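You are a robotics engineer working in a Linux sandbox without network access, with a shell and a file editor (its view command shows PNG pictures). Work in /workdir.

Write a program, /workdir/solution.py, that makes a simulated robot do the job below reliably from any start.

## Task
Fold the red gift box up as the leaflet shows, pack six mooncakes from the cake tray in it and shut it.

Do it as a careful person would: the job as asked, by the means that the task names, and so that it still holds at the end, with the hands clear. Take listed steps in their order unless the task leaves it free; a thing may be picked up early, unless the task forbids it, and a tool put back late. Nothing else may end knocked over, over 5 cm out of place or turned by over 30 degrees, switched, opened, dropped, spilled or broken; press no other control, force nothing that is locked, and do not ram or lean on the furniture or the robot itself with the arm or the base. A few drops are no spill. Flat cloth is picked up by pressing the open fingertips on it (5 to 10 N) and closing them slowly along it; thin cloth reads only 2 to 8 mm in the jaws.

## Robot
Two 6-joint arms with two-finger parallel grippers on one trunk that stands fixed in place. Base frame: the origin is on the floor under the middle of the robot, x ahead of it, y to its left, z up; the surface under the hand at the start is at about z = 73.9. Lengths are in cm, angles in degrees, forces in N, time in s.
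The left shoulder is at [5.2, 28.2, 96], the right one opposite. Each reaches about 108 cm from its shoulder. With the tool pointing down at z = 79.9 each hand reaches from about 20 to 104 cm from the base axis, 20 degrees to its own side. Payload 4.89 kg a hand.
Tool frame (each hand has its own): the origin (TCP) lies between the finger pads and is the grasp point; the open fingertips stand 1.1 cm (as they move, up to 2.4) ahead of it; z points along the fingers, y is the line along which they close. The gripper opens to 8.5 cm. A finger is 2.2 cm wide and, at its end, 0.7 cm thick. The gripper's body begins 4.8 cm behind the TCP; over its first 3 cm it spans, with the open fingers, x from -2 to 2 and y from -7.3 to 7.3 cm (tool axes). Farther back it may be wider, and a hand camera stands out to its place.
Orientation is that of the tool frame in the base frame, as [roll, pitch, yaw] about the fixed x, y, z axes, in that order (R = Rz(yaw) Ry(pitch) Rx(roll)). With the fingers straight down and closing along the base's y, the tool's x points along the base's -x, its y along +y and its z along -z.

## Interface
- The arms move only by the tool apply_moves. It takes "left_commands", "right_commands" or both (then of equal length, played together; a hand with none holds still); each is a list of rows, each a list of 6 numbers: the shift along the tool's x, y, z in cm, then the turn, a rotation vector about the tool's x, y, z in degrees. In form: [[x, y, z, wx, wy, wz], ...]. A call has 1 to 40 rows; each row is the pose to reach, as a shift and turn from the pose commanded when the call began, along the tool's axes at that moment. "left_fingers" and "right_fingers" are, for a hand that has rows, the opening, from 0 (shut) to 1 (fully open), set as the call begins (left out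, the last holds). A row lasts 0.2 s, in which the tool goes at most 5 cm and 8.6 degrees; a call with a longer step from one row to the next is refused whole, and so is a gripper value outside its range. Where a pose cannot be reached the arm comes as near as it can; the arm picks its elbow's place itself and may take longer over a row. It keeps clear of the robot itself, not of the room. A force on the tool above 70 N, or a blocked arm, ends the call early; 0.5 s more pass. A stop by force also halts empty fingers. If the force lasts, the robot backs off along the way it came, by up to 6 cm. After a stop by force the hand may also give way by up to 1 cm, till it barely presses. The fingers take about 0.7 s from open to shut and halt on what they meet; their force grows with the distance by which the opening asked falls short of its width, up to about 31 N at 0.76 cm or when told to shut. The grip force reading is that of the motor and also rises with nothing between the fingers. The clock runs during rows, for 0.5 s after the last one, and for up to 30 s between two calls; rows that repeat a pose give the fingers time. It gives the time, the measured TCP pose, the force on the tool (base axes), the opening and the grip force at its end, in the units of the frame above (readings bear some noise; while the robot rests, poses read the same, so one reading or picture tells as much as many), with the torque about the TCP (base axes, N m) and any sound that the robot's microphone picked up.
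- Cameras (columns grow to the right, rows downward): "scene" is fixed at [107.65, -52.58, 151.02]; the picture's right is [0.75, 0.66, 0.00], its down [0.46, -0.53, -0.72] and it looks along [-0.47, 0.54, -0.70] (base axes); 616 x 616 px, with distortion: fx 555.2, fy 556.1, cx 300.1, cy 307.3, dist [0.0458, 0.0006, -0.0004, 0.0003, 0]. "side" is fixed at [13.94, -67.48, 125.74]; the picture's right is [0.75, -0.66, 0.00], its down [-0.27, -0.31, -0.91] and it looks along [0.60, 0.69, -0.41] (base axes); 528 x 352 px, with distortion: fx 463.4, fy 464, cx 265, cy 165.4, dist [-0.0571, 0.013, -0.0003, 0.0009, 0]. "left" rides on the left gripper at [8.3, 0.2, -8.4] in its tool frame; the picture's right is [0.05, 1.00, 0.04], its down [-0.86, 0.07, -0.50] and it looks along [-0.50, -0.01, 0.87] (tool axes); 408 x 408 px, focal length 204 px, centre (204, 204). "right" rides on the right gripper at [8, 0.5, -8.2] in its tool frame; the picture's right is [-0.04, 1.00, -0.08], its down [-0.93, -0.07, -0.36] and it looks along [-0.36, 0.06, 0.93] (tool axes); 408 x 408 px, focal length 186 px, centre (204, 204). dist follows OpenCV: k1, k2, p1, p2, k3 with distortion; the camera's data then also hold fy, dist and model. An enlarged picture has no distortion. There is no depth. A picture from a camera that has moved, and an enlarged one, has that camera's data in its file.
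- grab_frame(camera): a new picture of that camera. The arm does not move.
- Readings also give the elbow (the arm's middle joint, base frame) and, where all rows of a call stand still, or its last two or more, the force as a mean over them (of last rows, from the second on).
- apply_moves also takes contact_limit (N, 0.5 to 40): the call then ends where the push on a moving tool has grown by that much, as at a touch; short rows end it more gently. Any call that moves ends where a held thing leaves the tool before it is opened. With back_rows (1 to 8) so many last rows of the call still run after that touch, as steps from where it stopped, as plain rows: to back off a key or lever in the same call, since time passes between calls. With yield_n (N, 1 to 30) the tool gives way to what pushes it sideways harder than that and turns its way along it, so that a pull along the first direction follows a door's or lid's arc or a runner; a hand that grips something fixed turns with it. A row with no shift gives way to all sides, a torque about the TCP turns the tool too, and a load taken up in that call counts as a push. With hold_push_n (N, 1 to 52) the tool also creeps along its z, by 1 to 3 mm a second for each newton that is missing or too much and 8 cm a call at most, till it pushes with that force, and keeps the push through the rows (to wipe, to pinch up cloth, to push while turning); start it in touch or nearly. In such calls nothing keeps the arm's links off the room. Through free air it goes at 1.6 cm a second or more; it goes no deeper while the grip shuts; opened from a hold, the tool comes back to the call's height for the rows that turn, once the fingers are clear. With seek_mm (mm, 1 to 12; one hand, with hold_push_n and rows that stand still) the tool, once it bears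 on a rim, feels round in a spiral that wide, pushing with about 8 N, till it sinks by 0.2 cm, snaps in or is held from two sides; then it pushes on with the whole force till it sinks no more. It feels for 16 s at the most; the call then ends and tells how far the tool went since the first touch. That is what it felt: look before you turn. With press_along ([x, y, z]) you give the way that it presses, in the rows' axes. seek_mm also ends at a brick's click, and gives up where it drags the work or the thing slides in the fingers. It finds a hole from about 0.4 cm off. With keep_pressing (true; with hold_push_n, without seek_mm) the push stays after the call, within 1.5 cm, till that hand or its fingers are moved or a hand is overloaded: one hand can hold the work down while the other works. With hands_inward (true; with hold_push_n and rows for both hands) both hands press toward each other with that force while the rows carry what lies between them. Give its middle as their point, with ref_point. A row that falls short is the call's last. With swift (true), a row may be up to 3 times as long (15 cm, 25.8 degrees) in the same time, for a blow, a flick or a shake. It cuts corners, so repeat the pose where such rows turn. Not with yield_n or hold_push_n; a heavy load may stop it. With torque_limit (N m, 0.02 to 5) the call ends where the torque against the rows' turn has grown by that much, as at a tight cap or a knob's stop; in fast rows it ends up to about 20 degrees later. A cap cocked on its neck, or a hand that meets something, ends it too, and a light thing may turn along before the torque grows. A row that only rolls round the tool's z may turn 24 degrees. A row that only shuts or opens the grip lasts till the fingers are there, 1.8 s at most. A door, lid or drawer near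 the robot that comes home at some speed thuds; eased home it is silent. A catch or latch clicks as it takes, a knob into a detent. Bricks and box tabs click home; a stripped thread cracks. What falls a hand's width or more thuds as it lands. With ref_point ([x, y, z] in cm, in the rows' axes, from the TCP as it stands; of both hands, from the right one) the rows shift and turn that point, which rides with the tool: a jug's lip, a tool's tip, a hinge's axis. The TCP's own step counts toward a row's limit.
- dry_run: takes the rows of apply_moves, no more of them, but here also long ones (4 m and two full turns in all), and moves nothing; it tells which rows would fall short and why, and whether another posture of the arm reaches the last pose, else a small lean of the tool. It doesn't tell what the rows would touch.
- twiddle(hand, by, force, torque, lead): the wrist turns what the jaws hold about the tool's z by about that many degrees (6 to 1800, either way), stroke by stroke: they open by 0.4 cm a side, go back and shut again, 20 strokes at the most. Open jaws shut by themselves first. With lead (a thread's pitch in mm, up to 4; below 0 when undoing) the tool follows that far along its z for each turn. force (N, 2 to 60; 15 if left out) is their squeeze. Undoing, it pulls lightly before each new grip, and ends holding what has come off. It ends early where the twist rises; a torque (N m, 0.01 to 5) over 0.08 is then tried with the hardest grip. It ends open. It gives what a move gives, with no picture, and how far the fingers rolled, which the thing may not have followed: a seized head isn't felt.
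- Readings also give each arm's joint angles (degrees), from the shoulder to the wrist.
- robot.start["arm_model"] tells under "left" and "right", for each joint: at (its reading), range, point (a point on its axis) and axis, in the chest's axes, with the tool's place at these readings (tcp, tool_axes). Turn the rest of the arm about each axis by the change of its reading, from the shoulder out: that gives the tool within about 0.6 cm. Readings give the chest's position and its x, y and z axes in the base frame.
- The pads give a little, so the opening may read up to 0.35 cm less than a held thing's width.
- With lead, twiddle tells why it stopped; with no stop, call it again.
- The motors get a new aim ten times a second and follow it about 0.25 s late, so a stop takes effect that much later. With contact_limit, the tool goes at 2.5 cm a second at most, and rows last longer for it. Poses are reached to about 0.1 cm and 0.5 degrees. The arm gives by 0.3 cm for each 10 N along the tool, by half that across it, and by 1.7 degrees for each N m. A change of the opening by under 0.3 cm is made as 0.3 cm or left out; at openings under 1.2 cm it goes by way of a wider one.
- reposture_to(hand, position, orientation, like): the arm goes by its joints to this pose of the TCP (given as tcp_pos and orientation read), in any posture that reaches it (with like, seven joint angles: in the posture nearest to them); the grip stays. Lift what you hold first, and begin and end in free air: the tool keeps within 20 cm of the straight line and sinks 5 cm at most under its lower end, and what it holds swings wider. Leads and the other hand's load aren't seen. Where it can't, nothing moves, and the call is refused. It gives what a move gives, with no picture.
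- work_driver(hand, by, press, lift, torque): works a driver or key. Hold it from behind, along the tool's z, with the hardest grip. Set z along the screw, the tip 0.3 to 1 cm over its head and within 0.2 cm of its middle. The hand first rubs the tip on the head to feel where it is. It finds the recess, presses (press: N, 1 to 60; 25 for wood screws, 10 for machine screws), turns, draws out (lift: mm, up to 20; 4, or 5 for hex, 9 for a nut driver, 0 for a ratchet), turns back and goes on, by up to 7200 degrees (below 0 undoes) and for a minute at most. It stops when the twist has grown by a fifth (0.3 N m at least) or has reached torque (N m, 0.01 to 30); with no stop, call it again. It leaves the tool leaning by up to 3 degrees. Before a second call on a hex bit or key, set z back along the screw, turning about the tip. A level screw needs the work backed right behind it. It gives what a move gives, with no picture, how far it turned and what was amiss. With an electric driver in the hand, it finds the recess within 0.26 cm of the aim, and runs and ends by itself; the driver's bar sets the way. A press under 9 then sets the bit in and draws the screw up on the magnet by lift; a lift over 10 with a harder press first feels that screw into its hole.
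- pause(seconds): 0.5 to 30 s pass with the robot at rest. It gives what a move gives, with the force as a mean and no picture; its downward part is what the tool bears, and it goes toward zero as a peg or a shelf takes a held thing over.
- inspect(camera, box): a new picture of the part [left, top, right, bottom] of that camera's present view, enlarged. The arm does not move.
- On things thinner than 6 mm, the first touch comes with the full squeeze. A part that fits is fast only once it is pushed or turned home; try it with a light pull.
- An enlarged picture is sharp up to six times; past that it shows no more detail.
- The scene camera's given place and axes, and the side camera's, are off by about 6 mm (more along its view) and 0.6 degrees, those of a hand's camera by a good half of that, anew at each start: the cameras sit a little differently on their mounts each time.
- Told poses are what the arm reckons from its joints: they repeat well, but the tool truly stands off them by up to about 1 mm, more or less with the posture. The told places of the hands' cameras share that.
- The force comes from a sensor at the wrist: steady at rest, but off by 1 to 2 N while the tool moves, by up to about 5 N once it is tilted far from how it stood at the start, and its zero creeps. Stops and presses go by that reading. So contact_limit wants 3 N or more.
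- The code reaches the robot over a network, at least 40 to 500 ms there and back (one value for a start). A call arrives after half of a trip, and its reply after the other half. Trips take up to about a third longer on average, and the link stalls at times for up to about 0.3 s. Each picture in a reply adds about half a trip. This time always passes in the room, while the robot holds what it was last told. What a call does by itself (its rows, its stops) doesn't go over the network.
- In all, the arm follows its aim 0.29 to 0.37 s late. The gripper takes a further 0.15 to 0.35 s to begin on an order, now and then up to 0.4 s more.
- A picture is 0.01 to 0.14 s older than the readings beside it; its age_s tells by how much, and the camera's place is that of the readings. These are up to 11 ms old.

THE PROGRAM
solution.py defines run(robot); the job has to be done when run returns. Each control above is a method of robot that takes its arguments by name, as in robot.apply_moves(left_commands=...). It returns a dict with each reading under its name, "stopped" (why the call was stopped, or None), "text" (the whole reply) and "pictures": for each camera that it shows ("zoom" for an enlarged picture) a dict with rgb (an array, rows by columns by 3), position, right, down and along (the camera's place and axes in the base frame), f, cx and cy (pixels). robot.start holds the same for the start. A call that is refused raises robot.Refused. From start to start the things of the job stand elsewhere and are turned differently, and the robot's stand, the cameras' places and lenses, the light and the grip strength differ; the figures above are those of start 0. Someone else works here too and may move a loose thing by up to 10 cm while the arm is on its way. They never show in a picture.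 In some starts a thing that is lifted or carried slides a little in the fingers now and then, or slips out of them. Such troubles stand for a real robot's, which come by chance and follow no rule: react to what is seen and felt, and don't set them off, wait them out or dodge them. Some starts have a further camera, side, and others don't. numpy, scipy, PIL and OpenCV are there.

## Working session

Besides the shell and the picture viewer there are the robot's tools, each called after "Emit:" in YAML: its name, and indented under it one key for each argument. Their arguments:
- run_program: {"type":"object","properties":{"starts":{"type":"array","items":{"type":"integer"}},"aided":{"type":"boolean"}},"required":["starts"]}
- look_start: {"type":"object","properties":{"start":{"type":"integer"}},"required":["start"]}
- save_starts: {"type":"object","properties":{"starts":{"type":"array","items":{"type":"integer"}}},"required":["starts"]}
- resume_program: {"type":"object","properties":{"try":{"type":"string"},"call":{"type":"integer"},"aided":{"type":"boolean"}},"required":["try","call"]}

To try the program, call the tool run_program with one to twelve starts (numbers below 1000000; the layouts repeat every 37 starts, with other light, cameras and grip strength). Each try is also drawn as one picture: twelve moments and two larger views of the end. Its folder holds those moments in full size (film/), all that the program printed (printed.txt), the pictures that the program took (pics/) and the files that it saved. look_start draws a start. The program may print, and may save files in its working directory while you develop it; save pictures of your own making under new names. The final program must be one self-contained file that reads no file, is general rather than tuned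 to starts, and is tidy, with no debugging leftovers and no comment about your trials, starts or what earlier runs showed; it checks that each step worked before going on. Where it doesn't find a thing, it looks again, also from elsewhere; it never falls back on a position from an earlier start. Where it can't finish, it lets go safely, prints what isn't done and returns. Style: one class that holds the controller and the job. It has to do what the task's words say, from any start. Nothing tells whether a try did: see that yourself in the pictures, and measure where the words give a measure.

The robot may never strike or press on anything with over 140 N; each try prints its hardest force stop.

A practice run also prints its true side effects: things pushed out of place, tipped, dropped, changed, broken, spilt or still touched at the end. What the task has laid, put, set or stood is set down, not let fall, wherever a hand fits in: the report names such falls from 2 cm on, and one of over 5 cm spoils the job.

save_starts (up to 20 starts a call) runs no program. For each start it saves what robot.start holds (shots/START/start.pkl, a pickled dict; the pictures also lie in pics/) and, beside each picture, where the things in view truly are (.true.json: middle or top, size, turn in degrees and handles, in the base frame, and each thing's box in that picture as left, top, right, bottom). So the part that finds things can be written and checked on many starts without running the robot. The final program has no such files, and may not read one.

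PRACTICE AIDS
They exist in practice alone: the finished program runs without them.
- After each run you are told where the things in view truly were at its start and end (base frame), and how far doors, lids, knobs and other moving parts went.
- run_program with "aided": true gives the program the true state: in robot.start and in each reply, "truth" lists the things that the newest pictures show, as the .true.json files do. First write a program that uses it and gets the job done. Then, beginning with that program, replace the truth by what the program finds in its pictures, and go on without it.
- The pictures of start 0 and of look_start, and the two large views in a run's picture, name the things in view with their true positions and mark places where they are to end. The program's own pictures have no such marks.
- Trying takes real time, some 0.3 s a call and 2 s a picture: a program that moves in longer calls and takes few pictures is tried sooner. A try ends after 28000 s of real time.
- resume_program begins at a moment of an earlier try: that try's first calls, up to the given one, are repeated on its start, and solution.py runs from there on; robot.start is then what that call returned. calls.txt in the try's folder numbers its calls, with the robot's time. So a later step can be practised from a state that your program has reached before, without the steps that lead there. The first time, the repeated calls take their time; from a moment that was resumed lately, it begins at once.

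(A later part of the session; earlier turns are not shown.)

```bash
cd /workdir && sed -n 420,830p solution.py
```

```text
                spare = np.minimum(spare, np.min(apart - radii[radii > 4], 1))
            staying = np.minimum(np.arange(shape[-1]), len(poses) - 1)
            room = np.minimum(room, spare.reshape(*shape[:-1], len(poses))[..., staying])
            bodies.append((centres.reshape(*shape[:-1], len(poses), len(radii), 3)[..., staying, :, :], radii))
        for (one, one_radii), (other, other_radii) in itertools.combinations(bodies, 2):
            for index in zip(*np.nonzero(np.broadcast_to(room.min(-1, keepdims=True) > -3, shape))):
                room[index] = min(room[index], np.min(cdist(one[index], other[index]) - one_radii[:, None] - other_radii))
        return room

    def lifted(self, tcp, height=HOVER):
        return pose(Z * max(0, self.table + height - tcp[2, 3])) @ tcp

    def beside_box(self, hand, back=9, aside=16):
        """A point so far from the box toward the robot and toward the hand's own side."""
        return self.place[:2] + [-back, OUTWARD[hand] * aside]

    def lookout(self, hand, point, yaw=0, height=26):
        """An upright pose over a point, or as near to that as the hand reaches."""
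        shoulder = SHOULDERS[hand][:2]
        way = point[:2] - shoulder
        return pose([*(shoulder + way * min(1, 85 / np.linalg.norm(way))), self.table + height], attitude(yaw))

    def rest(self, hand):
        """A pose on the hand's own side of the box and of the robot, out of the other hand's way."""
        x, y = self.beside_box(hand, 20, 30)
        return self.lookout(hand, np.array([x, OUTWARD[hand] * max(OUTWARD[hand] * y, 25)]), height=18)

    def travel(self, goals, jaws=None):
        """Takes the hands to their goals through free air; a hand without a goal goes to its rest."""
        rests = {hand: self.rest(hand) for hand in HANDS}
        goals, jaws = rests | goals, jaws or {}
        box = carry(self.box_frame(), self.box_points(self.angles))
        best, least = None, -0.6
        for height, route in itertools.product((HOVER, 19, 27), ROUTES):
            paths = {}
            for hand, order in zip(HANDS, route.split()):
                stops = self.aim[hand], rests[hand], goals[hand]
                paths[hand] = [stops[0], *(self.lifted(stops[int(k)], height) for k in order), stops[2]]
            rows = subdivide(paths, 2)
            room = self.clearance([Part(hand, jaws.get(hand, self.jaws[hand]), rows[hand]) for hand in HANDS], obstacles=box)
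            spare = room.min() - min(1, room[0], room[-1])
            if spare > least:
                best, least = paths, spare
            if spare > -0.2:
                break
        if best is None:
            raise RuntimeError("the hands have no free way")
        self.move({hand: path[1:] for hand, path in best.items()}, jaws, dwell=1)
        self.aim = {hand: self.measured(hand) for hand in HANDS}  # a stop under load leaves the aim uncertain

    def withdraw(self):
        """Lifts both hands straight up, clear of the walls."""
        self.move({hand: [self.lifted(self.aim[hand])] for hand in HANDS})

    def work(self, paths=None, jaws=None, **options):
        """A move with poses in the box frame."""
        return self.move({hand: list(self.box_frame() @ np.array(path)) for hand, path in (paths or {}).items()}, jaws, **options)
    # ---------------------------------------------------------------- pictures

    @staticmethod
    def camera_pose(picture):
        return pose(picture["position"], np.transpose([picture["right"], picture["down"], picture["along"]]))

    def view(self, camera, picture):
        """A picture's redness, its tones (warmth, hue, brightness), its camera and the part of it that the robot leaves open."""
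        red, green, blue = cv2.split(cv2.GaussianBlur(np.asarray(picture["rgb"], np.float32) + 4, (0, 0), 0.8))
        view = {"camera": camera, "red": (red - green) / (red + green),
                "tones": [np.log(red / blue), 2 * np.log(red / green), 0.7 * np.log(red + green)],
                "pose": self.camera_pose(picture), "dist": picture.get("dist"),
                "mount": self.measured(camera)[:3, :3] if camera in HANDS else np.eye(3),
                "focal": np.array([picture["f"], picture.get("fy") or picture["f"]]),
                "centre": np.array([picture["cx"], picture["cy"]]) - 0.5, "open": np.ones(red.shape, np.uint8)}
        ring = np.arange(0, 360, 30)[:, None]
        for hand in HANDS:
            centres, radii, _ = self.posture(hand, self.measured(hand), self.width(hand))
            for centre, radius in zip(centres[0], radii + (0.5 if camera == hand else 0.9)):
                ray = centre - view["pose"][:3, 3]
                if ray @ view["pose"][:3, 2] > radius + 1:
                    a = unit(np.cross(ray, view["pose"][:3, 0]))
                    disc = centre + radius * (cos(ring) * a + sin(ring) * unit(np.cross(ray, a)))
                    shade(view["open"], self.project(view, disc), 0)
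        return view

    def project(self, view, points, error=None):
        """Pixels of points in the base frame, with the camera's mounting error taken out."""
        error = self.mount_error[view["camera"]] if error is None else error
        axes = turn(view["mount"] @ error[3:]) @ view["pose"][:3, :3]
        seen = (points - view["pose"][:3, 3] - view["mount"] @ error[:3]) @ axes
        flat = seen[..., :2] / np.maximum(seen[..., 2:], 0.3)
        if view["dist"] is not None:
            k1, k2, p1, p2, k3 = view["dist"]
            x, y = flat[..., :1], flat[..., 1:]
            r2 = np.minimum(x * x + y * y, 1.5)
            skew = np.concatenate([2 * p1 * x * y + p2 * (r2 + 2 * x * x), 2 * p2 * x * y + p1 * (r2 + 2 * y * y)], -1)
            flat = flat * (1 + k1 * r2 + k2 * r2 ** 2 + k3 * r2 ** 3) + skew
        return flat * view["focal"] + view["centre"]

    def snap(self, camera, middle=None, radius=32):
        """A new view; of a fixed camera, enlarged round a point if one is given."""
        if middle is None or camera in HANDS:
            return self.view(camera, self.robot.grab_frame(camera=camera)["pictures"][camera])
        whole = self.overviews[camera]
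        size = np.array(whole["red"].shape[::-1])
        half = min(whole["focal"][0] * radius / np.linalg.norm(middle - whole["pose"][:3, 3]), size.min() / 2)
        centre = np.clip(self.project(whole, middle), half, size - half)
        box = [int(value) for value in (*(centre - half), *(centre + half))]
        return self.view(camera, self.robot.inspect(camera=camera, box=box)["pictures"]["zoom"])

    def level_grid(self, middle, radius, cell, height):
        """A square of points on a level plane; rows go with x and columns with y."""
        steps = np.arange(-radius, radius + cell / 2, cell)
        x, y = np.meshgrid(middle[0] + steps, middle[1] + steps, indexing="ij")
        return np.stack([x, y, np.full_like(x, self.table + height)], -1)

    def lay_out(self, view, image, grid):
        """The values of one of a view's images at a grid's points, and which of those it sees."""
        pixels = self.project(view, grid)
        return sample(image, pixels, 0), sample(view["open"], pixels, 0) > 0.99

    # ---------------------------------------------------------------- seeing the box

    def box_frame(self, places=None):
        """The box frame in the base frame: where the box lies, or for one or many other places."""
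        x, y, yaw = np.transpose(self.place if places is None else places)
        frames = np.tile(pose(self.table * Z), (*np.shape(yaw), 1, 1))
        frames[..., 0, [0, 1, 3]] = np.transpose([cos(yaw), -sin(yaw), x])
        frames[..., 1, [0, 1, 3]] = np.transpose([sin(yaw), cos(yaw), y])
        return frames

    def silhouette(self, view, place, angles):
        mask = np.zeros_like(view["open"])
        box, frames = self.box_frame(place), fold(angles)
        for name, panel in PANELS.items():
            shade(mask, self.project(view, carry(box @ frames[name], panel[3])))
        return mask

    def search_box(self, views):
        """The place on the table where the box's shape stands out most as redder than what lies round it."""
        middle, reach = (np.array([72.0, 10.0, 0.0]), 50) if self.place is None else (self.place, 18)
        yaws = middle[2] + np.arange(-90, 91, 5)
        wide, narrow = (self.level_grid(middle, radius, 1, 0) for radius in (reach + 40, 40))
        scores = np.zeros((len(yaws), 2 * reach + 1, 2 * reach + 1))
        for view in views:
            red, seen = self.lay_out(view, view["red"], wide)
            votes = [np.float32(np.clip((red - level) / 0.03, -1, 1) * seen) for level in np.arange(0.16, 0.45, 0.04)]
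            for score, yaw in zip(scores, yaws):
                mask = self.silhouette(view, [*middle[:2], yaw], self.angles)
                shape = np.float32(sample(mask, self.project(view, narrow), 0))
                ring = ndimage.maximum_filter(shape, 7) - shape
                pattern = shape - ring * shape.sum() / (ring.sum() + 1)
                score += np.max([cv2.matchTemplate(vote, pattern, cv2.TM_CCORR) for vote in votes], 0)
        best, row, column = np.unravel_index(np.argmax(scores), scores.shape)
        return np.array([middle[0] + row - reach, middle[1] + column - reach, yaws[best]])

    def match_outline(self, view, place, angles, reach):
        """Pairs points on the model's outline with the nearest red-to-not-red edges within `reach` cm.

        Gives the points' panels, the points in the flat blank, the edges' pixels and outward
        normals, the cm that a pixel spans, and the number of outline points that are in sight.
        """
        box, frames = self.box_frame(place), fold(angles)
        owner, flat, points, ways = [], [], [], []
        for index, (name, (rim, along)) in enumerate(RIMS.items()):
            frame = box @ frames[name]
            face = rim + Z * CARD / 2 * np.sign(frame[:3, 2] @ (view["pose"][:3, 3] - carry(frame, rim[0])))
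            owner += [index] * len(rim)
            flat.append(face), points.append(carry(frame, face)), ways.append(along @ frame[:3, :3].T)
        owner, flat, points, ways = np.array(owner), np.vstack(flat), np.vstack(points), np.vstack(ways)
        pixels = self.project(view, points)
        normals = unit(self.project(view, points + 0.1 * ways) - pixels) @ np.array([[0, 1], [-1, 0]])
        scale = (points - view["pose"][:3, 3]) @ view["pose"][:3, 2] / view["focal"][0]
        mask = self.silhouette(view, place, angles)
        ahead, behind = (sample(mask, pixels + sign * np.array([2.5, 4, 6])[:, None, None] * normals).mean(0) for sign in (1, -1))
        normals[ahead > behind] *= -1
        keep = (np.minimum(ahead, behind) < 0.05) & (np.maximum(ahead, behind) > 0.6) & (scale * view["focal"][0] > 4)
        keep &= sample(view["open"], pixels, 0) > 0.99
        owner, flat, pixels, normals, scale = owner[keep], flat[keep], pixels[keep], normals[keep], scale[keep]
        if keep.sum() < 5:
            return owner[:0], flat[:0], pixels[:0], normals[:0], scale[:0], 0
        steps = np.arange(-40, 40.1, 0.5)
        line = pixels[:, None] + steps[:, None] * normals[:, None]
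        red = np.where(sample(view["open"], line, 0) > 0.99, sample(view["red"], line), np.nan)
        drop = -ndimage.gaussian_filter1d(red, 2, axis=1, order=1, truncate=3)
        inside, beyond = np.roll(red, 6, 1), np.roll(red, -6, 1)
        table, card = self.card_red[view["camera"]]
        level = (table + card) / 2
        good = (inside > level) & (beyond < level + 0.2 * (card - table)) & (drop > 0.04 * (card - table))
        offset = np.abs(steps) / np.maximum(reach / scale, 2.5)[:, None]
        merit = np.where(good & (offset < 1), drop * (1 - 0.3 * offset ** 2), 0)
        best, rows = np.clip(merit.argmax(1), 1, len(steps) - 2), np.arange(len(merit))
        before, peak, after = (drop[rows, best + k] for k in (-1, 0, 1))
        found = (merit.max(1) > 0) & (2 * peak > before + after)
        shift = steps[best] + 0.25 * np.clip((after - before) / np.where(found, 2 * peak - before - after, 1), -2, 2)
        edges = pixels + shift[:, None] * normals
        in_sight = found | (sample(view["tones"][0], pixels - 2 * normals) > self.warm_level[view["camera"]])
        return owner[found], flat[found], edges[found], normals[found], scale[found], in_sight.sum()

    def learn_colours(self, views, place):
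        """Notes how the card, the table round it and the grey things look to each camera."""
        for camera in {view["camera"] for view in views}:
            card, table, rest = [], [], []
            for view in (view for view in views if view["camera"] == camera):
                mask, colours = self.silhouette(view, place, self.angles), np.dstack([view["red"], view["tones"][0]])
                ring = cv2.dilate(mask, np.ones((49, 49))) - cv2.dilate(mask, np.ones((19, 19)))
                for pixels, region in ((card, cv2.erode(mask, np.ones((9, 9)))), (table, ring), (rest, 1 - mask)):
                    pixels.append(colours[(region & view["open"]) > 0])
            card, table, rest = np.vstack(card), np.vstack(table), np.vstack(rest)[:, 1]
            if min(len(card), len(table)) > 300:
                self.card_red[camera], warmths = zip(np.percentile(table, 65, 0), np.median(card, 0))
                grey = np.median(np.append(rest[rest < min(warmths) - 0.4], min(warmths) - 0.6))
                self.warm_level[camera] = (min(warmths) + grey) / 2

    def fit_box(self, views, place, calibrate=False):
        """Fits the box's place and bent creases, or else the cameras' mounts, to its outline in the views.

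        Gives the place, the angles, the mounting errors and, for each view, how many points of
        the outline agree and how many are in sight.
        """
        views = [view for view in views if view["camera"] in self.card_red]
        creases = sorted(self.bent)
        cameras = sorted({view["camera"] for view in views}) if calibrate else []
        guess = np.concatenate([place, [self.angles[name] for name in creases], np.zeros(6 * len(cameras))])
        doubt = np.concatenate([[2, 2, 6], [8] * len(creases), *([[0.6] * 6] * len(cameras))])

        def unpack(values):
            errors = values[3 + len(creases):].reshape(-1, 6)
            return values[:3], self.angles | dict(zip(creases, values[3:])), self.mount_error | dict(zip(cameras, errors))

        def misfits(values, matches):
            where, angles, errors = unpack(values)
            folded = fold(angles)
            frames = self.box_frame(where) @ np.array([folded[name] for name in PANELS])
            for view, (owner, flat, edges, normals, scale, _) in zip(views, matches):
                points = np.einsum("nij,nj->ni", frames[owner, :3, :3], flat) + frames[owner, :3, 3]
                yield np.sum((self.project(view, points, errors[view["camera"]]) - edges) * normals, 1) * scale

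        def cost(values, matches, tolerance):
            misfit = np.concatenate(list(misfits(values, matches)))
            return np.append(misfit / (1 + (misfit / tolerance) ** 2) ** 0.4, 0.15 * (values - guess) / doubt)

        values, kept = guess, self.mount_error
        for reach in (2.2, 1.2, 0.6, 0.4):
            where, angles, self.mount_error = unpack(values)
            matches = [self.match_outline(view, where, angles, reach) for view in views]
            values = optimize.least_squares(cost, values, args=(matches, reach / 3), x_scale=doubt, max_nfev=8).x
        counts = [(np.sum(np.abs(misfit) < 0.25), match[-1]) for misfit, match in zip(misfits(values, matches), matches)]
        result = *unpack(values), np.array(counts)
        self.mount_error = kept
        return result

    def likely_angle(self, views, crease):
        """The angle of one crease at which the box's silhouette best covers what is red."""
        choices = np.append(self.angles[crease], np.arange(-48 if crease.endswith("ear") else 0, 97, 8))
        cover = np.append(4.0, np.zeros(len(choices) - 1))
        for view in views:
            table, card = self.card_red[view["camera"]]
            pixel = np.linalg.norm(view["pose"][:3, 3] - self.box_frame()[:3, 3]) / view["focal"][0]
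            vote = np.clip(4 * (view["red"] - table) / (card - table) - 2, -1, 1) * view["open"] * pixel ** 2
            vote *= view["tones"][0] > self.warm_level[view["camera"]]
            cover += [np.sum(vote * self.silhouette(view, self.place, self.angles | {crease: angle})) for angle in choices]
        return choices[cover.argmax()]

    def recognise(self, views, place, creases=()):
        """Takes over the box's place and angles if they agree with the views; `creases` may be at any angle."""
        known = self.place, self.angles
        self.place, self.angles, _, counts = self.fit_box(views, place)
        for crease in creases:
            angle = self.likely_angle(views, crease)
            if abs(angle - self.angles[crease]) > 8:
                self.angles[crease] = angle
                self.place, self.angles, _, counts = self.fit_box(views, self.place)
        agreeing, in_sight = counts.sum(0)
        if agreeing < max(60, 0.62 * in_sight):
            self.place, self.angles = known
            return False
        return True

    def look(self, creases=()):
        """Finds the box anew: where it was, else round about, else with the hands out of the way."""
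        for _ in range(2):
            views = [self.snap(camera, carry(self.box_frame(), 5 * Y)) for camera in (*HANDS, "scene")]
            if self.recognise(views, self.place, creases) or self.recognise(views, self.search_box(views), creases):
                return
            self.travel({hand: self.lookout(hand, self.beside_box(hand)) for hand in HANDS})
            creases = [name for name in PANELS if name in self.bent]
        raise RuntimeError("the box is not to be made out")

    # ---------------------------------------------------------------- seeing the cakes and the table

    def cake_outline(self, view, cakes, diameter, height):
        """Points round each cake (x, y, height of its foot): on its top's far rim and its rounded foot's near rim."""
        ring = cakes[..., None, :] + COMPASS * diameter / 2
        far = (cakes - view["pose"][:3, 3]) @ COMPASS.T > -diameter / 2
        return ring + Z * (self.table + np.where(far[..., None], height, 0.6))

    def spot_cakes(self, views, middle, radius, foot=TRAY):
        """Rough places of cakes, the clearest first: where edges run along a cake's outline in the views."""
        cell = 0.25
        grids = [self.level_grid(middle, radius + 3, cell, height) for height in (foot, foot + self.cake_size[1])]
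        total = count = warm = 0
        for view in views:
            fields = []
            for grid in grids:
                pixels = self.project(view, grid)
                tones = [sample(tone, pixels, 0) for tone in view["tones"]]
                slopes = [dx + 1j * dy for dx, dy in (np.gradient(cv2.GaussianBlur(tone, (0, 0), 0.8), cell) for tone in tones)]
                seen = ndimage.minimum_filter(sample(view["open"], pixels, 0) > 0.99, 5)
                fields.append((sum(slope ** 2 for slope in slopes) / (sum(abs(slope) ** 2 for slope in slopes) + 0.08) * seen, seen))
            warm = warm + np.sign(tones[0] - self.warm_level[view["camera"]]) * seen
            for way in COMPASS[::2]:
                far = (grids[0] - view["pose"][:3, 3]) @ way > -self.cake_size[0] / 2
                shift = -np.round(way[:2] * self.cake_size[0] / 2 / cell).astype(int)
                edge, seen = (np.where(far, np.roll(top, shift, (0, 1)), np.roll(low, shift, (0, 1))) for low, top in zip(*fields))
                total, count = total + (edge / complex(*way[:2]) ** 2).real, count + seen
        score = total / (count + 4) * (ndimage.minimum_filter(warm, 7) > 0)
        peaks = (score == ndimage.maximum_filter(score, 23)) & (score > 0.33)
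        return list((grids[0][peaks] - Z * self.table)[np.argsort(-score[peaks])])

    def measure_cakes(self, views, cakes, resize=False):
        """Exact places of cakes from the sharpest edges near their outlines; with `resize`, their size too."""
        steps = np.arange(-0.8, 0.81, 0.05)
        cakes, size = np.array(cakes), self.cake_size.copy()
        for spread in (0.5, 0.3, 0.25):
            rows, offsets = [], []
            for view in views:
                ring = self.cake_outline(view, cakes, *size)
                pixels = self.project(view, ring[:, :, None] + steps[:, None] * COMPASS[:, None])
                slope = np.linalg.norm([ndimage.gaussian_filter1d(sample(tone, pixels, 0), 1.5, order=1, mode="nearest")
                                        for tone in view["tones"]], axis=0)
                best = np.argmax(slope * np.exp(-(steps / spread) ** 4 / 8), -1)
                good = (sample(view["open"], pixels, 0).min(-1) > 0.99) & (slope.max(-1) > 0.0125)
                rays = ring - view["pose"][:3, 3]
                lean = np.sum(rays * COMPASS, -1) / -rays[..., 2]
                for cake, way in zip(*np.nonzero(good)):
                    rows.append(np.append(np.outer(np.arange(len(cakes)) == cake, COMPASS[way, :2]), [0.5, max(lean[cake, way], 0)]))
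                    offsets.append(steps[best[cake, way]])
            prior = np.diag([0.3] * 2 * len(cakes) + [0.5 if resize else 5] * 2)
            rows, offsets = np.vstack([*rows, prior]), np.append(offsets, np.zeros(len(prior)))
            change = np.zeros(len(prior))
            for _ in range(8):
                weight = 1 / np.hypot(1, (offsets - rows @ change) / 0.1)
                change = np.linalg.lstsq(rows * weight[:, None], offsets * weight, rcond=None)[0]
            cakes[:, :2] += change[:-2].reshape(-1, 2)
            size += change[-2:]
        if resize:
            self.cake_size = size
        return list(cakes)

    def chart_table(self, views):
        """Finds the table's edge next to the robot, the cakes, and the room that tray and leaflet take up."""
        grid = self.level_grid(self.place, 75, 1, 0)
        votes = []
        for view in views:
            warmth, seen = self.lay_out(view, view["tones"][0], grid)
            votes.append(np.sign(warmth - self.warm_level[view["camera"]]) * seen)
        close = [vote for vote, view in zip(votes, views) if view["camera"] in HANDS]
        top = np.where(np.min(close, 0) < 0, -1, np.max(close, 0))
        near = np.hypot(*(grid[..., :2] - self.place[:2]).T).T < 50
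        bins, edges = np.arange(-50, 10, 0.25), []
        for yaw in np.arange(-35, 35.1, 0.5):
            inward = np.array([cos(yaw), sin(yaw)])
            profile = np.histogram((grid[near][:, :2] - self.place[:2]) @ inward, bins, weights=top[near])[0]
            rise = np.convolve(profile, np.repeat([1, -1], 40), "valid")
            edges.append((rise.max(), *inward, self.place[:2] @ inward + bins[rise.argmax() + 40]))
        self.table_edge = np.array(max(edges)[1:])

        cakes = self.spot_cakes(views, self.place[:2] - [0, 20], 55)
        cakes = [cake for cake in cakes if self.inland(cake) > 1 and not self.in_box(cake)]
        cakes = [cake for cake in cakes if np.linalg.norm(cake - np.median(cakes[:5], 0)) < 22][:CAKES]
        self.tray = np.mean(cakes, 0)[:2] if cakes else self.beside_box("right", 0, 35)
        to_cakes = np.min([np.linalg.norm(grid[..., :2] - cake[:2], axis=-1) for cake in cakes] or [np.inf], 0)
        solid = ndimage.grey_closing((np.sum(votes, 0) <= 0) | (to_cakes < 3), 7) & (self.inland(grid) > 2)
        tall = solid & (self.inland(grid) > 20) & (to_cakes > 9)
        run = np.cumsum(tall, 0)
        run -= np.maximum.accumulate(run * ~tall, 0)
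        heights = np.where(solid, np.clip(3 * run, 3, 27), -1)
        self.room = grid[0, 0], ndimage.distance_transform_edt(np.arange(40) > heights[..., None]) - 0.5

    def inland(self, points):
        """How far points lie behind the table's edge."""
        return points[..., :2] @ self.table_edge[:2] - self.table_edge[2]

    def elbow_room(self, points):
        """How far points are from the tray, the leaflet and all that is not known to be bare table."""
        corner, distances = self.room
        return ndimage.map_coordinates(distances, np.moveaxis(points - corner, -1, 0), order=1, mode="nearest")

    def survey(self):
        """Finds the box, the table's height, the errors of the cameras' mounts and what stands about."""
        for _ in range(3):
            views = list(self.overviews.values())
            self.place = self.search_box(views)
            self.learn_colours(views, self.place)
            self.place = self.fit_box(views, self.place, calibrate=True)[0]
            self.feel_table()
            views = self.look_round(13)
            self.overviews = {view["camera"]: view for view in views}
            self.learn_colours(views, self.place)
            place, _, errors, counts = self.fit_box(views, self.place, calibrate=True)
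            if len(counts) == len(views) and np.all(counts[:, 0] >= 0.65 * counts[:, 1]):
                self.place, self.mount_error = place, errors
                return self.chart_table(views)
        raise RuntimeError("the flat box is not to be found")

    def look_round(self, lowest):
        """Views of the table from three poses of each hand and from afar."""
        views = []
        for yaw, height in ((0, lowest), (55, 26), (-55, 26)):
            self.travel({hand: self.lookout(hand, self.beside_box(hand), yaw, height) for hand in HANDS})
            views += [self.snap(hand) for hand in HANDS]
        views.append(self.snap("scene"))
```

```bash
cd /workdir && sed -n 830,1120p solution.py
```

```text
        views.append(self.snap("scene"))
        self.travel({})
        return [*views, self.snap("scene")]

    def feel_table(self):
        """Takes the table's height from a touch on the box's floor."""
        above = self.box_frame() @ fingertip(2.5 * Z, attitude(-self.place[2]))
        hand = max(HANDS, key=lambda hand: self.posture(hand, above, 0)[2][0])
        self.travel({hand: above, OTHER[hand]: self.lookout(OTHER[hand], self.beside_box(OTHER[hand], 12, 30))}, dict.fromkeys(HANDS, 0))
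        if self.move({hand: [pose(-5 * Z) @ above]}, step=0.25, touch=4):
            raise RuntimeError("there is no table under the box")
        self.move({hand: [pose(-0.3 * Z) @ self.aim[hand]]}, dwell=2)
        self.table = carry(self.measured(hand), finger_length(0) * Z)[2] - CARD
        self.withdraw()

    # ---------------------------------------------------------------- choosing how and where to work

    def holds(self, worker, spots, standing):
        """Ways for the other hand to press the card down, clear of the worker and of the standing panels."""
        hand = OTHER[worker.hand]
        own, others = self.hand_spheres(hand, 0), self.hand_spheres(worker.hand, worker.opening)
        walls = self.box_points(standing)
        walls = np.insert(walls[walls[:, 2] > 1], 3, 0, 1)
        things = np.vstack([walls, *(np.c_[carry(tcp, others[:, :3]), others[:, 3]] for tcp in worker.poses)])
        for back, aside in ((0, 15), (0, 35), (15, 30), (0, 45), (25, 30), (15, 45), (34, 34), (25, 45), (42, 15)):
            options = [pressing(spot, -OUTWARD[hand] * yaw, (-back, OUTWARD[hand] * aside))
                       for yaw in sorted(range(-105, 136, 15), key=abs) for spot in spots]
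            rooms = [min(np.min(cdist(centres, things[:, :3]) - things[:, 3] - own[:, 3:]),
                         np.min((centres[:, 2] - own[:, 3])[own[:, 3] > 1]) - 0.7, 1.2)
                     for centres in (carry(tcp, own[:, :3]) for tcp in options)]
            if max(rooms) > 0.4:
                yield worker, Part(hand, 0, [options[np.argmax(rooms)]])

    def list_ways(self, name):
        """The ways to do a step, the most favoured first, each as the working and the helping hand's part."""
        _, hinge, way, _ = PANELS[name]
        stage = next(index for index, stage in enumerate(STAGES) if name in stage)
        standing = dict.fromkeys(PANELS, 0) | {crease: angle for past in STAGES[:stage + 1] for crease, angle in past.items()}
        standing |= dict.fromkeys(("front wall", "wall top"), standing["inner wall"])
        if name == "lid":
            return [(Part("left", 0, [under_lid(15, 23), under_lid(60), on_lid(0), on_lid(50), on_lid(62), on_lid(77)]),
                     Part("right", 0, [poking("right", -9, 3.8)] * 4 + [tucking(62, 90), tucking(77, 0)]))]
        if name == "back wall":
            worker = Part("left", 5, [on_flap(0) @ pose(-4 * Z), on_flap(30), on_flap(60), on_flap(95)])
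            return [(worker, Part("right", 3, [on_front(lean)])) for lean in (-13, -22)]
        if name == "inner wall":
            sagging, upright = on_side(1, 3, 20)
            points = (-19, 5.5, 35), (-7.2, 8.5, 35), (-4.7, 0.6, 0)
            return [(Part("right", 4.2, [*(rolling(y, z, lean, tilt, -2.1) for y, z, tilt in points), clamping()]),
                     Part("left", 3.4, [sagging, upright, upright, on_ridge(WALL)])) for lean in (0, -15, -24)]
        if name.endswith("ear"):
            hand = "left" if way[1] > 0 else "right"
            return [(Part(hand, 0, [at_ear(name, *point, way[1] * lean) for point in ((-5.6, 2.6), (0.5, -2.6))]),
                     Part(OTHER[hand], 3.4, on_side(np.sign(hinge[0]), -3 * way[1], -way[1] * away)))
                    for lean, away in ((10, 22), (30, 15), (0, 38))]
        if name == "front wall":
            poses, spots = [hooking(name, FRONT + 0.6, 0), hooking(name, 0, 9)], [(0, 2), (0, 5), (0, 12)]
        else:
            depth = WALL if name.endswith("side") else BRIM
            poses = [hooking(name, depth + 0.6, 0), overbending(name, depth, 90), overbending(name, depth, 170)]
            spots = [(hinge - way * back)[:2] for back in ((9.2, 11.5, 7) if name == "flap" else (13.3, 15.6, 11.5, 10))]
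        hands = HANDS[::-1] if name == "front wall" else HANDS
        return [hold for hand in hands for hold in self.holds(Part(hand, 0, poses), spots, standing)]

    def rate(self, ways, places):
        """For each place of the box, the index of the best of the ways and the room that it leaves, up to 2 cm."""
        frames = self.box_frame(places)
        choice, best = np.zeros(len(places), int), np.full(len(places), -9.0)
        for index, parts in enumerate(ways):
            open_ = np.flatnonzero(best < 0.7)
            if len(open_) == 0:
                break
            room = np.minimum(2, self.clearance(parts, frames[open_]).min(1))
            for part in parts:
                tip = carry(part.poses[0], finger_length(0) * Z)
                inland = self.inland(frames[open_] @ np.append(tip, 1))
                if tip[2] < 1:  # a pressing tip needs the table under it; a hooking one must not meet the table's edge
                    room = np.minimum(room, inland - 1.5 if tip[2] > 0.1 else np.abs(inland + 1.7) - 1.7)
            better = room > best[open_] + 0.1
            choice[open_[better]], best[open_[better]] = index, room[better]
        return choice, best

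    def packing_ways(self):
        """The ways to the empty slots for the hands that reach all over the tray."""
        reach = {hand: np.linalg.norm(self.tray - SHOULDERS[hand][:2]) for hand in HANDS}
        hands = [hand for hand in sorted(HANDS, key=reach.get) if reach[hand] <= max(91, min(reach.values()))]
        return [[Part(hand, 5, [on_cake(slot, slot_yaw(slot), lean) for slot in self.slots])] for hand in hands for lean in CAKE_LEANS]

    def rate_step(self, name, places):
        """Rates the ways to do a step; the lid is shut well on the table, where the cakes can be packed too."""
        if name not in self.ways:
            self.ways[name] = self.list_ways(name)
        choice, room = self.rate(self.ways[name], places)
        if name == "lid":
            room = np.minimum(room, -self.overhang(places))
            if self.slots:
                room = np.minimum(room, self.rate(self.packing_ways(), places)[1])
        return choice, room

    def placed(self, points, places):
        """Where points of the box frame lie, for each place of the box."""
        frames = self.box_frame(places)
        return points @ frames[:, :3, :3].transpose(0, 2, 1) + frames[:, None, :3, 3]

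    def overhang(self, places):
        """How far the floor, or the root of the open lid, stands out over the table's edge."""
        return -np.min(self.inland(self.placed(np.vstack([PANELS["floor"][3], 16 * Y]), places)), 1)

    def under_tray(self):
        """Whether the tray touches the card or rests on it."""
        rim = carry(self.box_frame(), self.box_points(self.angles))
        return np.any((self.elbow_room(rim) < 0.4) & (np.linalg.norm(rim[:, :2] - self.tray, axis=1) < 17))

    def handles(self):
        """The ways for one hand to take the box along: by a wall if one stands, else by pressing on the floor."""
        sides = [sx for end, sx in (("near", -1), ("far", 1)) if self.angles[end + " side"] > 70]
        hands = ["left"] if self.under_tray() else HANDS
        if sides:
            return [[Part(hand, 2.8, on_side(sx, 0.1 * OUTWARD[hand], lean * OUTWARD[hand], 3.2))]
                    for lean in (0, 25, 40) for sx in sides for hand in hands]
        return [[Part(hand, 0, [pressing((0, y), 0, (-back, aside * OUTWARD[hand]))])]
                for y, back, aside in ((2, 0, 0), (2, 20, 0), (8, 20, 20)) for hand in hands]

    def better_place(self, stages):
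        """A place within one slide from which most of the coming steps can be done, and the way to slide there."""
        handles = self.handles()
        turns = np.arange(-120, 121, 10) if handles[0][0].opening else [0]
        places = self.place + np.array(list(itertools.product(np.arange(-21, 22, 1.5), np.arange(-30, 31, 2), turns)))
        places = places[(self.overhang(places) < 3) & (np.abs(places[:, 2] - 10) < 75)]
        rim = self.box_points(self.angles)[::3]
        leeway = np.minimum(self.elbow_room(carry(self.box_frame(), rim)) - 0.4, 1)
        for share in np.linspace(1, 0.1, 10):
            between = self.place + share * (places - self.place)
            clear = np.all(self.elbow_room(self.placed(rim, between)) > (1 if share == 1 else leeway), 1)
            places = places[clear & (self.overhang(between) < 5)]
        usable = [way for way in handles if self.rate([way], [self.place])[1][0] > 0]
        choice, room = self.rate(usable, places)
        effort = np.linalg.norm((places - self.place) * [1, 1, 0.3], axis=1) / 25 + np.maximum(self.overhang(places) + 0.5, 0) / 2
        merit = np.where(room > 0, -effort, -np.inf)
        alive = np.flatnonzero(room > 0)
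        for stage in stages:
            if len(alive):
                rooms = np.array([self.rate_step(name, places[alive])[1] for name in stage])
                merit[alive] += np.sum((rooms > 0.3) * (5 + np.minimum(rooms, 0.8)), 0)
                alive = alive[rooms.min(0) > 0.3]
        if not np.any(merit > 0):
            return None
        return places[merit.argmax()], usable[choice[merit.argmax()]][0]

    def choose(self, stages):
        """The next step and the way to do it; the box is slid first if none can be done where it lies."""
        for slides in itertools.count():
            ratings = {name: self.rate_step(name, [self.place]) for name in stages[0]}
            name = max(ratings, key=lambda name: min(ratings[name][1][0], 0))
            (index,), (room,) = ratings[name]
            safe = self.overhang([self.place])[0] < 4 and not self.under_tray()
            move = self.better_place(stages) if slides < (6 if room < 0 else 0 if safe else 3) else None
            if move:
                self.slide(*move)
            elif room > -1:
                return name, self.ways[name][index]
            else:
                raise RuntimeError("there is no room to work on the " + name)

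    # ---------------------------------------------------------------- folding

    def take_up(self, parts):
        """Brings the hands over their first poses, sees that the box is still there and lowers them."""
        planned = self.place
        above = {part.hand: self.lifted(self.box_frame() @ part.poses[0]) for part in parts}
        self.travel(above, {part.hand: part.opening for part in parts})
        self.look()
        if np.linalg.norm((self.place - planned) * [1, 1, 0.3]) > 1.2:
            raise RuntimeError("the box has been moved")
        if any(gap(self.aim[hand], above[hand])[0] > 1 for hand in above):
            self.travel(above)
        lowest = {hand: [pose(Z * (poses[0][2, 3] < 3)) @ poses[0]] for hand, _, poses in parts}
        if not self.work(lowest, touch=10, dwell=2):
            raise RuntimeError("a hand met something on its way down")

    def hold(self, part):
        """Shuts open jaws on the wall between them, or presses shut ones on the card; gives the hand's pose."""
        tcp = part.poses[:2][-1] if part.opening else pose(-1.1 * Z) @ part.poses[0]
        unloaded = self.force(part.hand)
        self.work({part.hand: [tcp]}, {part.hand: 0}, step=0.5, dwell=3)
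        if part.opening and self.width(part.hand) < 0.02:
            raise RuntimeError("the jaws found no wall to hold")
        if not part.opening and (self.force(part.hand) - unloaded)[2] < 6:
            raise RuntimeError("the holding hand feels no table")
        return tcp

    def tray_stop(self, handle):
        """The right hand's part in pinning the tray down, in the widest gap between its cakes."""
        self.find_cakes()
        cakes, self.cakes = np.array(self.cakes) + self.table * Z, []
        spots = self.level_grid(self.tray, 4, 0.25, TRAY).reshape(-1, 3)
        spots = spots[np.sort(cdist(spots, cakes))[:, :4].max(1) < 6.2]
        if len(cakes) < 4 or len(spots) == 0:
            raise RuntimeError("the tray has no place for a finger")
        spot = spots[cdist(spots, cakes).min(1).argmax()]
        tops = np.vstack([cake + COMPASS * self.cake_size[0] / 2 + self.cake_size[1] * Z for cake in cakes])
        stops = [Part("right", 0, [np.linalg.inv(self.box_frame()) @ fingertip(spot + 0.25 * Z, attitude(yaw, (-lean, 0)))])
                 for lean in (0, 12) for yaw in range(-45, 91, 15)]
        return max(stops, key=lambda stop: min(self.clearance([stop], self.box_frame(), tops, charted=False)[0],
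                                               self.clearance([handle, stop], self.box_frame(), charted=False).min()))

    def slide(self, place, handle):
        """Slides the box along the table toward a place; a tray that would go along is pinned down lightly."""
        stops = [self.tray_stop(handle)] if self.under_tray() else []
        self.take_up([handle, *stops])
        for stop in stops:
            if self.work({stop.hand: [pose(-1 * Z) @ stop.poses[0]]}, step=0.15, touch=3):
                raise RuntimeError("the finger found no tray")
            self.move({stop.hand: [pose(-0.16 * Z) @ self.aim[stop.hand]]})
        hand, opening, _ = handle
        tcp = self.hold(handle)
        shift = place - self.place
        if opening:
            tcp = pose(0.15 * Z) @ tcp
        else:
            tcp = pose(-1.1 * len(stops) * Z) @ tcp
            shift[:2] *= 1.25 if stops else 1.15  # pressed card lags behind the fingers
        self.work({hand: [tcp]}, step=0.4)
        count = int(np.linalg.norm(shift * [1, 1, 0.3])) + 2
        self.move({hand: list(self.box_frame(np.linspace(self.place, self.place + shift, count)) @ tcp)}, dwell=1)
        self.place = place
        self.move(jaws={hand: opening}, dwell=2)
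        self.withdraw()
        self.look()
        if stops:
            self.chart_table(self.look_round(26))

    def hook_edge(self, name, hand, depth):
        """Pushes a panel's cut edge toward its crease, so that it clings to the fingers, and lifts it."""
        if self.angles[name] > 10:
            arc = np.linspace(min(self.angles[name], 60), 60, 6)
            path = [(depth + 0.6, depth * sin(arc[0]) - 0.7)] + [(depth * cos(angle) - 0.3, depth * sin(angle) - 0.7) for angle in arc]
            self.work({hand: [hooking(name, *point) for point in path]}, step=1)
            return
        unloaded = self.force(hand)
        self.work({hand: [hooking(name, depth + 0.6, -0.2)]}, step=0.3, dwell=2)
        ground = carry(self.measured(hand), finger_length(0) * Z)[2] - self.table
        push, wanted = (0.4, 7) if depth > WALL else (0.55, 9)

        def stroke(points, **options):
            self.work({hand: [hooking(name, out, ground + up) for out, up in points]}, **options)

        stroke([(depth + 0.3, -0.1), (depth - push, -0.1), (depth - push, 0.35)], step=0.2, dwell=2)
        felt = (self.force(hand) - unloaded) @ self.box_frame()[:3, :3] @ PANELS[name][2]
        push += np.clip((wanted - felt) / 25, -0.25, 0.25)
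        stroke([(depth + 0.2, 0.2), (depth + 0.2, -0.15), (depth - push, -0.1)], step=0.2)
        arc = np.arange(0, 61, 5)
        radii = depth - np.interp(arc, [20, 60], [push, 0.25])
        stroke(zip(radii * cos(arc), radii * sin(arc) - 0.05))

    def fold_up(self, name, worker, holder):
        """Raises a side, a wing or the flap and bends it far over, so that it springs back to upright."""
        depth, over = {"side": (WALL, 166), "wing": (BRIM, 176), "flap": (BRIM, 160)}[name.split()[-1]]
        self.hold(holder)
        self.hook_edge(name, worker.hand, depth)
        self.work({worker.hand: [overbending(name, depth, angle) for angle in np.linspace(90, over, 6)]}, step=1, dwell=1)
        back = [overbending(name, depth, angle) for angle in np.linspace(over, 90, 4)]
        self.work({worker.hand: [*back, hooking(name, 2, 3.5)]}, step=1.5)
        splayed = {ear: -28 for ear, panel in PANELS.items() if panel[0] == name}
        self.angles |= splayed
        self.bent |= set(splayed)

    def fold_ear(self, name, worker, holder):
        """Sweeps an ear in while its side is held, and pinches it flat, so that it springs back to square."""
        hand, opening, lean = worker.hand, 4.5, attitude_of(worker.poses[0])[2]

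        def arc(angles):
            return [at_ear(name, 3.2 * sin(angle) - opening / 2 - 0.4, 3.2 * cos(angle), lean) for angle in angles]

        self.hold(holder)
        self.work({hand: arc([0])}, step=1.5)
        self.work({hand: [*arc(range(0, 121, 20)), at_ear(name, 0.3, -2.6, lean)]}, {hand: opening}, step=1.2)
        self.move(jaws={hand: 0.8}, dwell=3)
        self.move(jaws={hand: opening}, dwell=2)
        self.work({hand: arc((120, 90, 60, 40))})
        self.move(jaws={holder.hand: holder.opening}, dwell=2)

    def raise_front(self, name, worker, holder):
        """Stands the front wall up against the ears and lets it spring back, so that a finger fits under it."""
        self.hold(holder)
        self.hook_edge(name, worker.hand, FRONT)
        path = (2.5, 9.3), (0, 9), (0, 9), (0, 9), (2.5, 9), (6, 7.5), (11, 6)
        self.work({worker.hand: [hooking(name, *point) for point in path]}, step=1.5)

    def roll_front(self, name, worker, holder):
        """Rolls the inner wall over the front ears, clamps it to the front wall and presses its tabs home.
```

```bash
cd /workdir && sed -n 1120,1365p solution.py
```

```text
        """Rolls the inner wall over the front ears, clamps it to the front wall and presses its tabs home.

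        The leading finger pushes on the inner wall while the other one keeps the front wall up.
        """
        opening, lean = worker.opening, attitude_of(worker.poses[0])[1]
        creases = "front wall", "wall top", "inner wall"
        start = np.minimum([self.angles[crease] for crease in creases], [90, 30, 30])
        states = [*np.linspace(start, [90, *start[1:]], 5), *np.linspace([90, *start[1:]], [90, 45, 45], 7)[1:]]
        spots = [carry(fold(self.angles | dict(zip(creases, state)))[name], -15.7 * Y) for state in states]
        self.hold(holder)
        self.clicks = 0
        self.work({"right": [rolling(y, z, lean, 35, -opening / 2) for _, y, z in spots]}, step=1)
        self.angles |= dict.fromkeys(creases, 46)
        self.bent |= set(creases)
        for width, tilt, z in ((3.4, 18, 2.7), (2.4, 0, 1.7), (2.4, 0, 0.6), (1.8, 0, 0.6), (1.4, 0, 0.6), (1.1, 0, 0.6)):
            self.work({"right": [rolling(-7.3, z, lean, tilt, width / 2)]}, {"right": width}, step=0.6, dwell=2)
            if self.width("right") > width + 0.6:
                break
        else:
            self.work({"right": [clamping()]}, step=1)
            self.move(jaws={"right": 0, "left": holder.opening}, dwell=3)
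            self.work({"left": [pose(6 * Z) @ holder.poses[1]]})
            self.work({"left": [on_ridge(8.5), on_ridge(6.3)]}, {"left": 0}, dwell=2)
            for height, width in ((4.5, 0), (4.5, 0.7), (4.5, 0), (5.2, 0), (3.7, 0), (3.7, 0.7), (3.7, 0)):
                self.work({"left": [on_ridge(height)]}, {"right": width}, step=0.25, dwell=3)
                if self.clicks > 1:
                    break
            self.work({"left": [on_ridge(8.5)]}, step=1)
        self.move(jaws={"right": 3 if self.clicks else 8.5}, dwell=3)
        self.move({"right": [self.lifted(self.aim["right"], 8.5)]})
        if not self.clicks:
            raise RuntimeError("the inner wall's tabs did not click home")
        self.angles |= dict.fromkeys(LOCKED, 90)

    def crease_back(self, name, worker, holder):
        """Swings lid and back wall up by the flap, so that they stay raised enough for a finger."""
        hand = worker.hand
        self.hold(holder)
        self.work({hand: [on_flap(0)]}, step=2)
        self.hold(Part(hand, worker.opening, [on_flap(0)]))
        self.work({hand: [on_flap(angle) for angle in range(5, 96, 5)]})
        self.work({hand: [on_flap(angle) for angle in range(90, 29, -5)]})
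        self.move(jaws={hand: worker.opening, holder.hand: holder.opening}, dwell=3)
        self.work({hand: [on_flap(30) @ pose(-5 * Z)]})
        self.angles["flap"] = 44

    def shut_lid(self, name, worker, helper):
        """Raises the back wall, lowers the lid with its wings inside, tucks the flap in and presses the lid home."""
        self.work({"right": [poking("right", -7.35, 3.8)]}, step=1)
        lowest = min(18, self.angles["back wall"] - 8)
        self.work({"left": [under_lid(lowest - 3, 23)] + [under_lid(angle) for angle in np.linspace(lowest, 85, 14)]
                   + [on_lid(0, 11.5), on_lid(0)]}, step=2)
        self.work({"left": [on_lid(angle) for angle in range(5, 51, 5)]})
        self.angles |= {"back wall": 90, "flap": 90}
        self.bent.add("flap")
        self.work({"right": [poking("right", -12, 6), poking("right", -12, 12)]})
        self.work({"left": [on_lid(56), on_lid(62)]}, step=1)
        self.work({"right": [tucking(62, flap) for flap in range(90, -1, -10)]}, step=1)
        lids, radii = (67, 72, 77), (3, 2.6, 1.9)
        self.work({"left": [on_lid(lid) for lid in lids], "right": [tucking(lid, -3, radius) for lid, radius in zip(lids, radii)]}, step=0.5)
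        self.work({"right": [poking("right", -13, 8)]})
        self.work({"left": [on_lid(84), on_lid(90)]}, step=0.4, dwell=3)

    # ---------------------------------------------------------------- packing

    def in_box(self, point):
        return np.all(np.abs(carry(np.linalg.inv(self.box_frame()), point)[:2]) < (9.6, 7.2))

    def view_cakes(self, middle):
        """Views of a spot on the table from two sides and from afar."""
        hand, views = self.packer, []
        for yaw in (-60, 20):
            self.travel({hand: self.lookout(hand, middle, OUTWARD[hand] * yaw, 20)}, {hand: 8.5})
            views.append(self.snap(hand))
        return [*views, self.snap("scene", np.append(middle[:2], self.table))]

    def find_cakes(self):
        """Looks for the cakes that are not yet in the box, from above their last place and on the way to the box."""
        for middle in (self.tray, (self.tray + self.place[:2]) / 2):
            views = self.view_cakes(middle)
            found = [cake for cake in self.spot_cakes(views, middle, 26) if not self.in_box(cake) and self.inland(cake) > 0]
            if found:
                self.cakes = self.measure_cakes(views[:2], found[:len(self.slots)], resize=len(self.slots) == CAKES)
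                self.tray = np.mean(self.cakes, 0)[:2]
                return
        raise RuntimeError("no further cake is to be found")

    def count_cakes(self):
        """Looks which places in the box are still empty, and notes the cakes that lie between places."""
        views = self.view_cakes(self.place)[:2]
        self.look()
        found = [cake for cake in self.spot_cakes(views, self.place, 12, CARD) if self.in_box(cake)][:CAKES]
        slack = 1.3 if len(found) == CAKES else 0.8
        apart = cdist(np.reshape(found, (-1, 3))[:, :2], carry(self.box_frame(), SLOTS)[:, :2]) > slack
        self.slots = [slot for slot, empty in zip(SLOTS, apart.all(0)) if empty]
        self.cakes = [cake for cake, astray in zip(found, apart.all(1)) if astray]

    def grasp_for(self, cake, slot):
        """The yaw and lean that reach a cake and its slot and leave the fingers most room, and that room."""
        options = list(itertools.product(np.arange(-90, 91, 15) - 30 * OUTWARD[self.packer], CAKE_LEANS))
        picks = np.array([on_cake(cake + self.table * Z, *option) for option in options])
        drops = [self.box_frame() @ on_cake(slot, slot_yaw(slot), lean) for _, lean in options]
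        opening = self.cake_size[0] + 1.1
        room = self.clearance([Part(self.packer, opening, [*(pose(4 * Z) @ picks), *drops])]).reshape(2, -1).min(0)
        others = [other + self.table * Z for other in self.cakes if other is not cake]
        others += list(carry(self.box_frame(), SLOTS)[cdist(SLOTS, self.slots).all(1)])
        things = np.vstack([carry(self.box_frame(), self.box_points(self.angles)),
                            *(other + COMPASS * self.cake_size[0] / 2 + 2 * Z for other in others)])
        spheres = self.hand_spheres(self.packer, opening)
        free = [np.min(cdist(carry(pick, spheres[:, :3]), things).min(1) - spheres[:, 3]) for pick in picks]
        effort = [abs(yaw - self.place[2] - slot_yaw(slot)) / 600 + lean / 50 for yaw, lean in options]
        best = np.argmax(3 * np.minimum(room, 0) + np.minimum(free, 0.5) - effort)
        return *options[best], min(room[best], free[best])

    def pick_cake(self, slot):
        """Takes the next cake in a grip too light to dent it; gives the hand's lean, or None if the cake has gone."""
        def urgency(cake):
            beyond_reach = max(0, -self.posture(self.packer, on_cake(cake + self.table * Z, 0, 0), 0)[2][0])
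            return max(0, -self.grasp_for(cake, slot)[2]), -beyond_reach, np.linalg.norm(cake[:2] - self.place[:2])

        self.cakes = sorted(self.cakes, key=urgency)
        yaw, lean, _ = self.grasp_for(self.cakes[0], slot)
        cake = self.cakes.pop(0)
        above = self.lifted(on_cake(cake + self.table * Z, yaw, lean), 12)
        self.travel({self.packer: above}, {self.packer: self.cake_size[0] + 1.1})
        for height in (3, 0):
            views = [self.snap(self.packer)]
            seen = [spot for spot in self.spot_cakes(views, cake, 4, cake[2]) if np.linalg.norm(spot - cake) < 1]
            if not seen:
                self.cakes = []
                return None
            cake = self.measure_cakes(views, seen[:1])[0]
            if not self.move({self.packer: [on_cake(cake + (self.table + up) * Z, yaw, lean) for up in (3, height)]}, touch=4):
                raise RuntimeError("the fingers met something beside a cake")
        self.grip_cake()
        return lean

    def grip_cake(self):
        """Narrows the grip till it just holds; jaws asked a millimetre under a cake's width would dent it."""
        for opening in self.cake_size[0] + np.arange(0.27, -0.9, -0.03):
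            self.move(jaws={self.packer: opening}, dwell=2)
            if self.squeeze(self.packer) > 1.45:
                return
            self.move(jaws={self.packer: opening + 0.4}, dwell=1)  # the jaws make no small step but by way of a larger one
        raise RuntimeError("the jaws found no cake")

    def lay_cake(self, slot, lean):
        """Carries the held cake low to the front wall, over it and down to its slot; tells whether it was felt all the way."""
        start, yaw = np.linalg.inv(self.box_frame()) @ self.aim[self.packer], slot_yaw(slot)
        low, high, gate = TRAY + self.cake_size[1] + 1, WALL + 1.3, np.array([slot[0], -12, 0])
        stops = [] if self.in_box(self.aim[self.packer][:3, 3]) else [gate + low * Z, gate + high * Z]
        path = [on_cake(stop, yaw, lean) for stop in (*stops, slot + high * Z)]
        start[2, 3] = path[0][2, 3]
        self.work({self.packer: [start, start, *path]}, step=2.5)
        if self.grips(self.packer):
            self.work({self.packer: [on_cake(slot + 1.5 * Z, yaw, lean)]}, step=1.5)
        self.work({self.packer: [on_cake(slot, yaw, lean)]}, step=0.15, touch=3)
        felt = self.grips(self.packer)
        self.move(jaws={self.packer: self.jaws[self.packer] + 0.9}, dwell=2)
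        return felt

    def pack_cake(self):
        """Takes one cake to the next empty place, and looks into the box after a slip and after the last one."""
        ways = self.packing_ways()
        (index,), _ = self.rate(ways, [self.place])
        self.packer = ways[index][0].hand
        if not self.cakes:
            self.find_cakes()
        lean = self.pick_cake(self.slots[0])
        if lean is not None:
            laid = self.lay_cake(self.slots[0], lean)
            self.withdraw()
            if laid and len(self.slots) > 1:
                self.slots = self.slots[1:]
                self.look()
            else:
                self.count_cakes()

    # ---------------------------------------------------------------- the job

    def do_step(self, name, parts, expected):
        """Works one crease and sees that its panel stays where it should."""
        action, slack = {"side": (self.fold_up, 12), "wing": (self.fold_up, 7), "flap": (self.fold_up, 16),
                         "ear": (self.fold_ear, 20), "front": (self.raise_front, 15), "inner": (self.roll_front, 20),
                         "back": (self.crease_back, 12), "lid": (self.shut_lid, 5)}[name.removesuffix(" wall").split()[-1]]
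        self.take_up(parts)
        self.bent.add(name)
        action(name, *parts)
        self.angles[name] = expected
        self.withdraw()
        outermost = "front wall" if name == "inner wall" else name
        self.look([outermost])
        if self.angles[outermost] < expected - slack:
            raise RuntimeError(f"the {name} did not stay folded")
        if name == "inner wall":
            self.angles |= dict.fromkeys(LOCKED, 90)
            self.bent -= LOCKED
        elif name == "back wall":
            self.bent.discard("flap")
        elif name.endswith(("ear", "wing")):
            self.angles[name] = expected
            self.bent.remove(name)

    def let_go(self):
        """Opens the jaws a little and lifts the hands off the work."""
        self.move(jaws={hand: min(8.5, self.width(hand) + 1.3) for hand in HANDS}, dwell=2)
        self.withdraw()

    def do_job(self):
        """Goes through the leaflet's steps, packing the cakes before the last; after a setback it looks and tries again."""
        self.survey()
        for _ in range(60):
            try:
                name, parts = self.choose(self.stages)
                if name == "lid" and self.slots:
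                    self.pack_cake()
                    continue
                self.do_step(name, parts, self.stages[0][name])
                del self.stages[0][name]
                self.stages, self.setbacks = [stage for stage in self.stages if stage], 0
                if not self.stages:
                    return self.travel({})
            except RuntimeError:
                self.setbacks += 1
                if self.setbacks > 5:
                    raise
                self.let_go()
                self.cakes = []
                self.look([name for name in PANELS if name in self.bent])
                if self.setbacks % 2 == 0:
                    self.chart_table(self.look_round(26))
        raise RuntimeError("the work makes no headway")

    def run(self):
        try:
            self.do_job()
            print("The box is folded, packed with six mooncakes and shut.")
        except (RuntimeError, ValueError, self.robot.Refused) as trouble:
            left = ", ".join(name for stage in self.stages for name in stage)
            print(f"Not done, as {trouble}. Still to fold: {left}. Cakes still to pack: {len(self.slots)}.")
            with contextlib.suppress(RuntimeError, self.robot.Refused):
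                self.let_go()


def run(robot):
    BoxPacker(robot).run()
```

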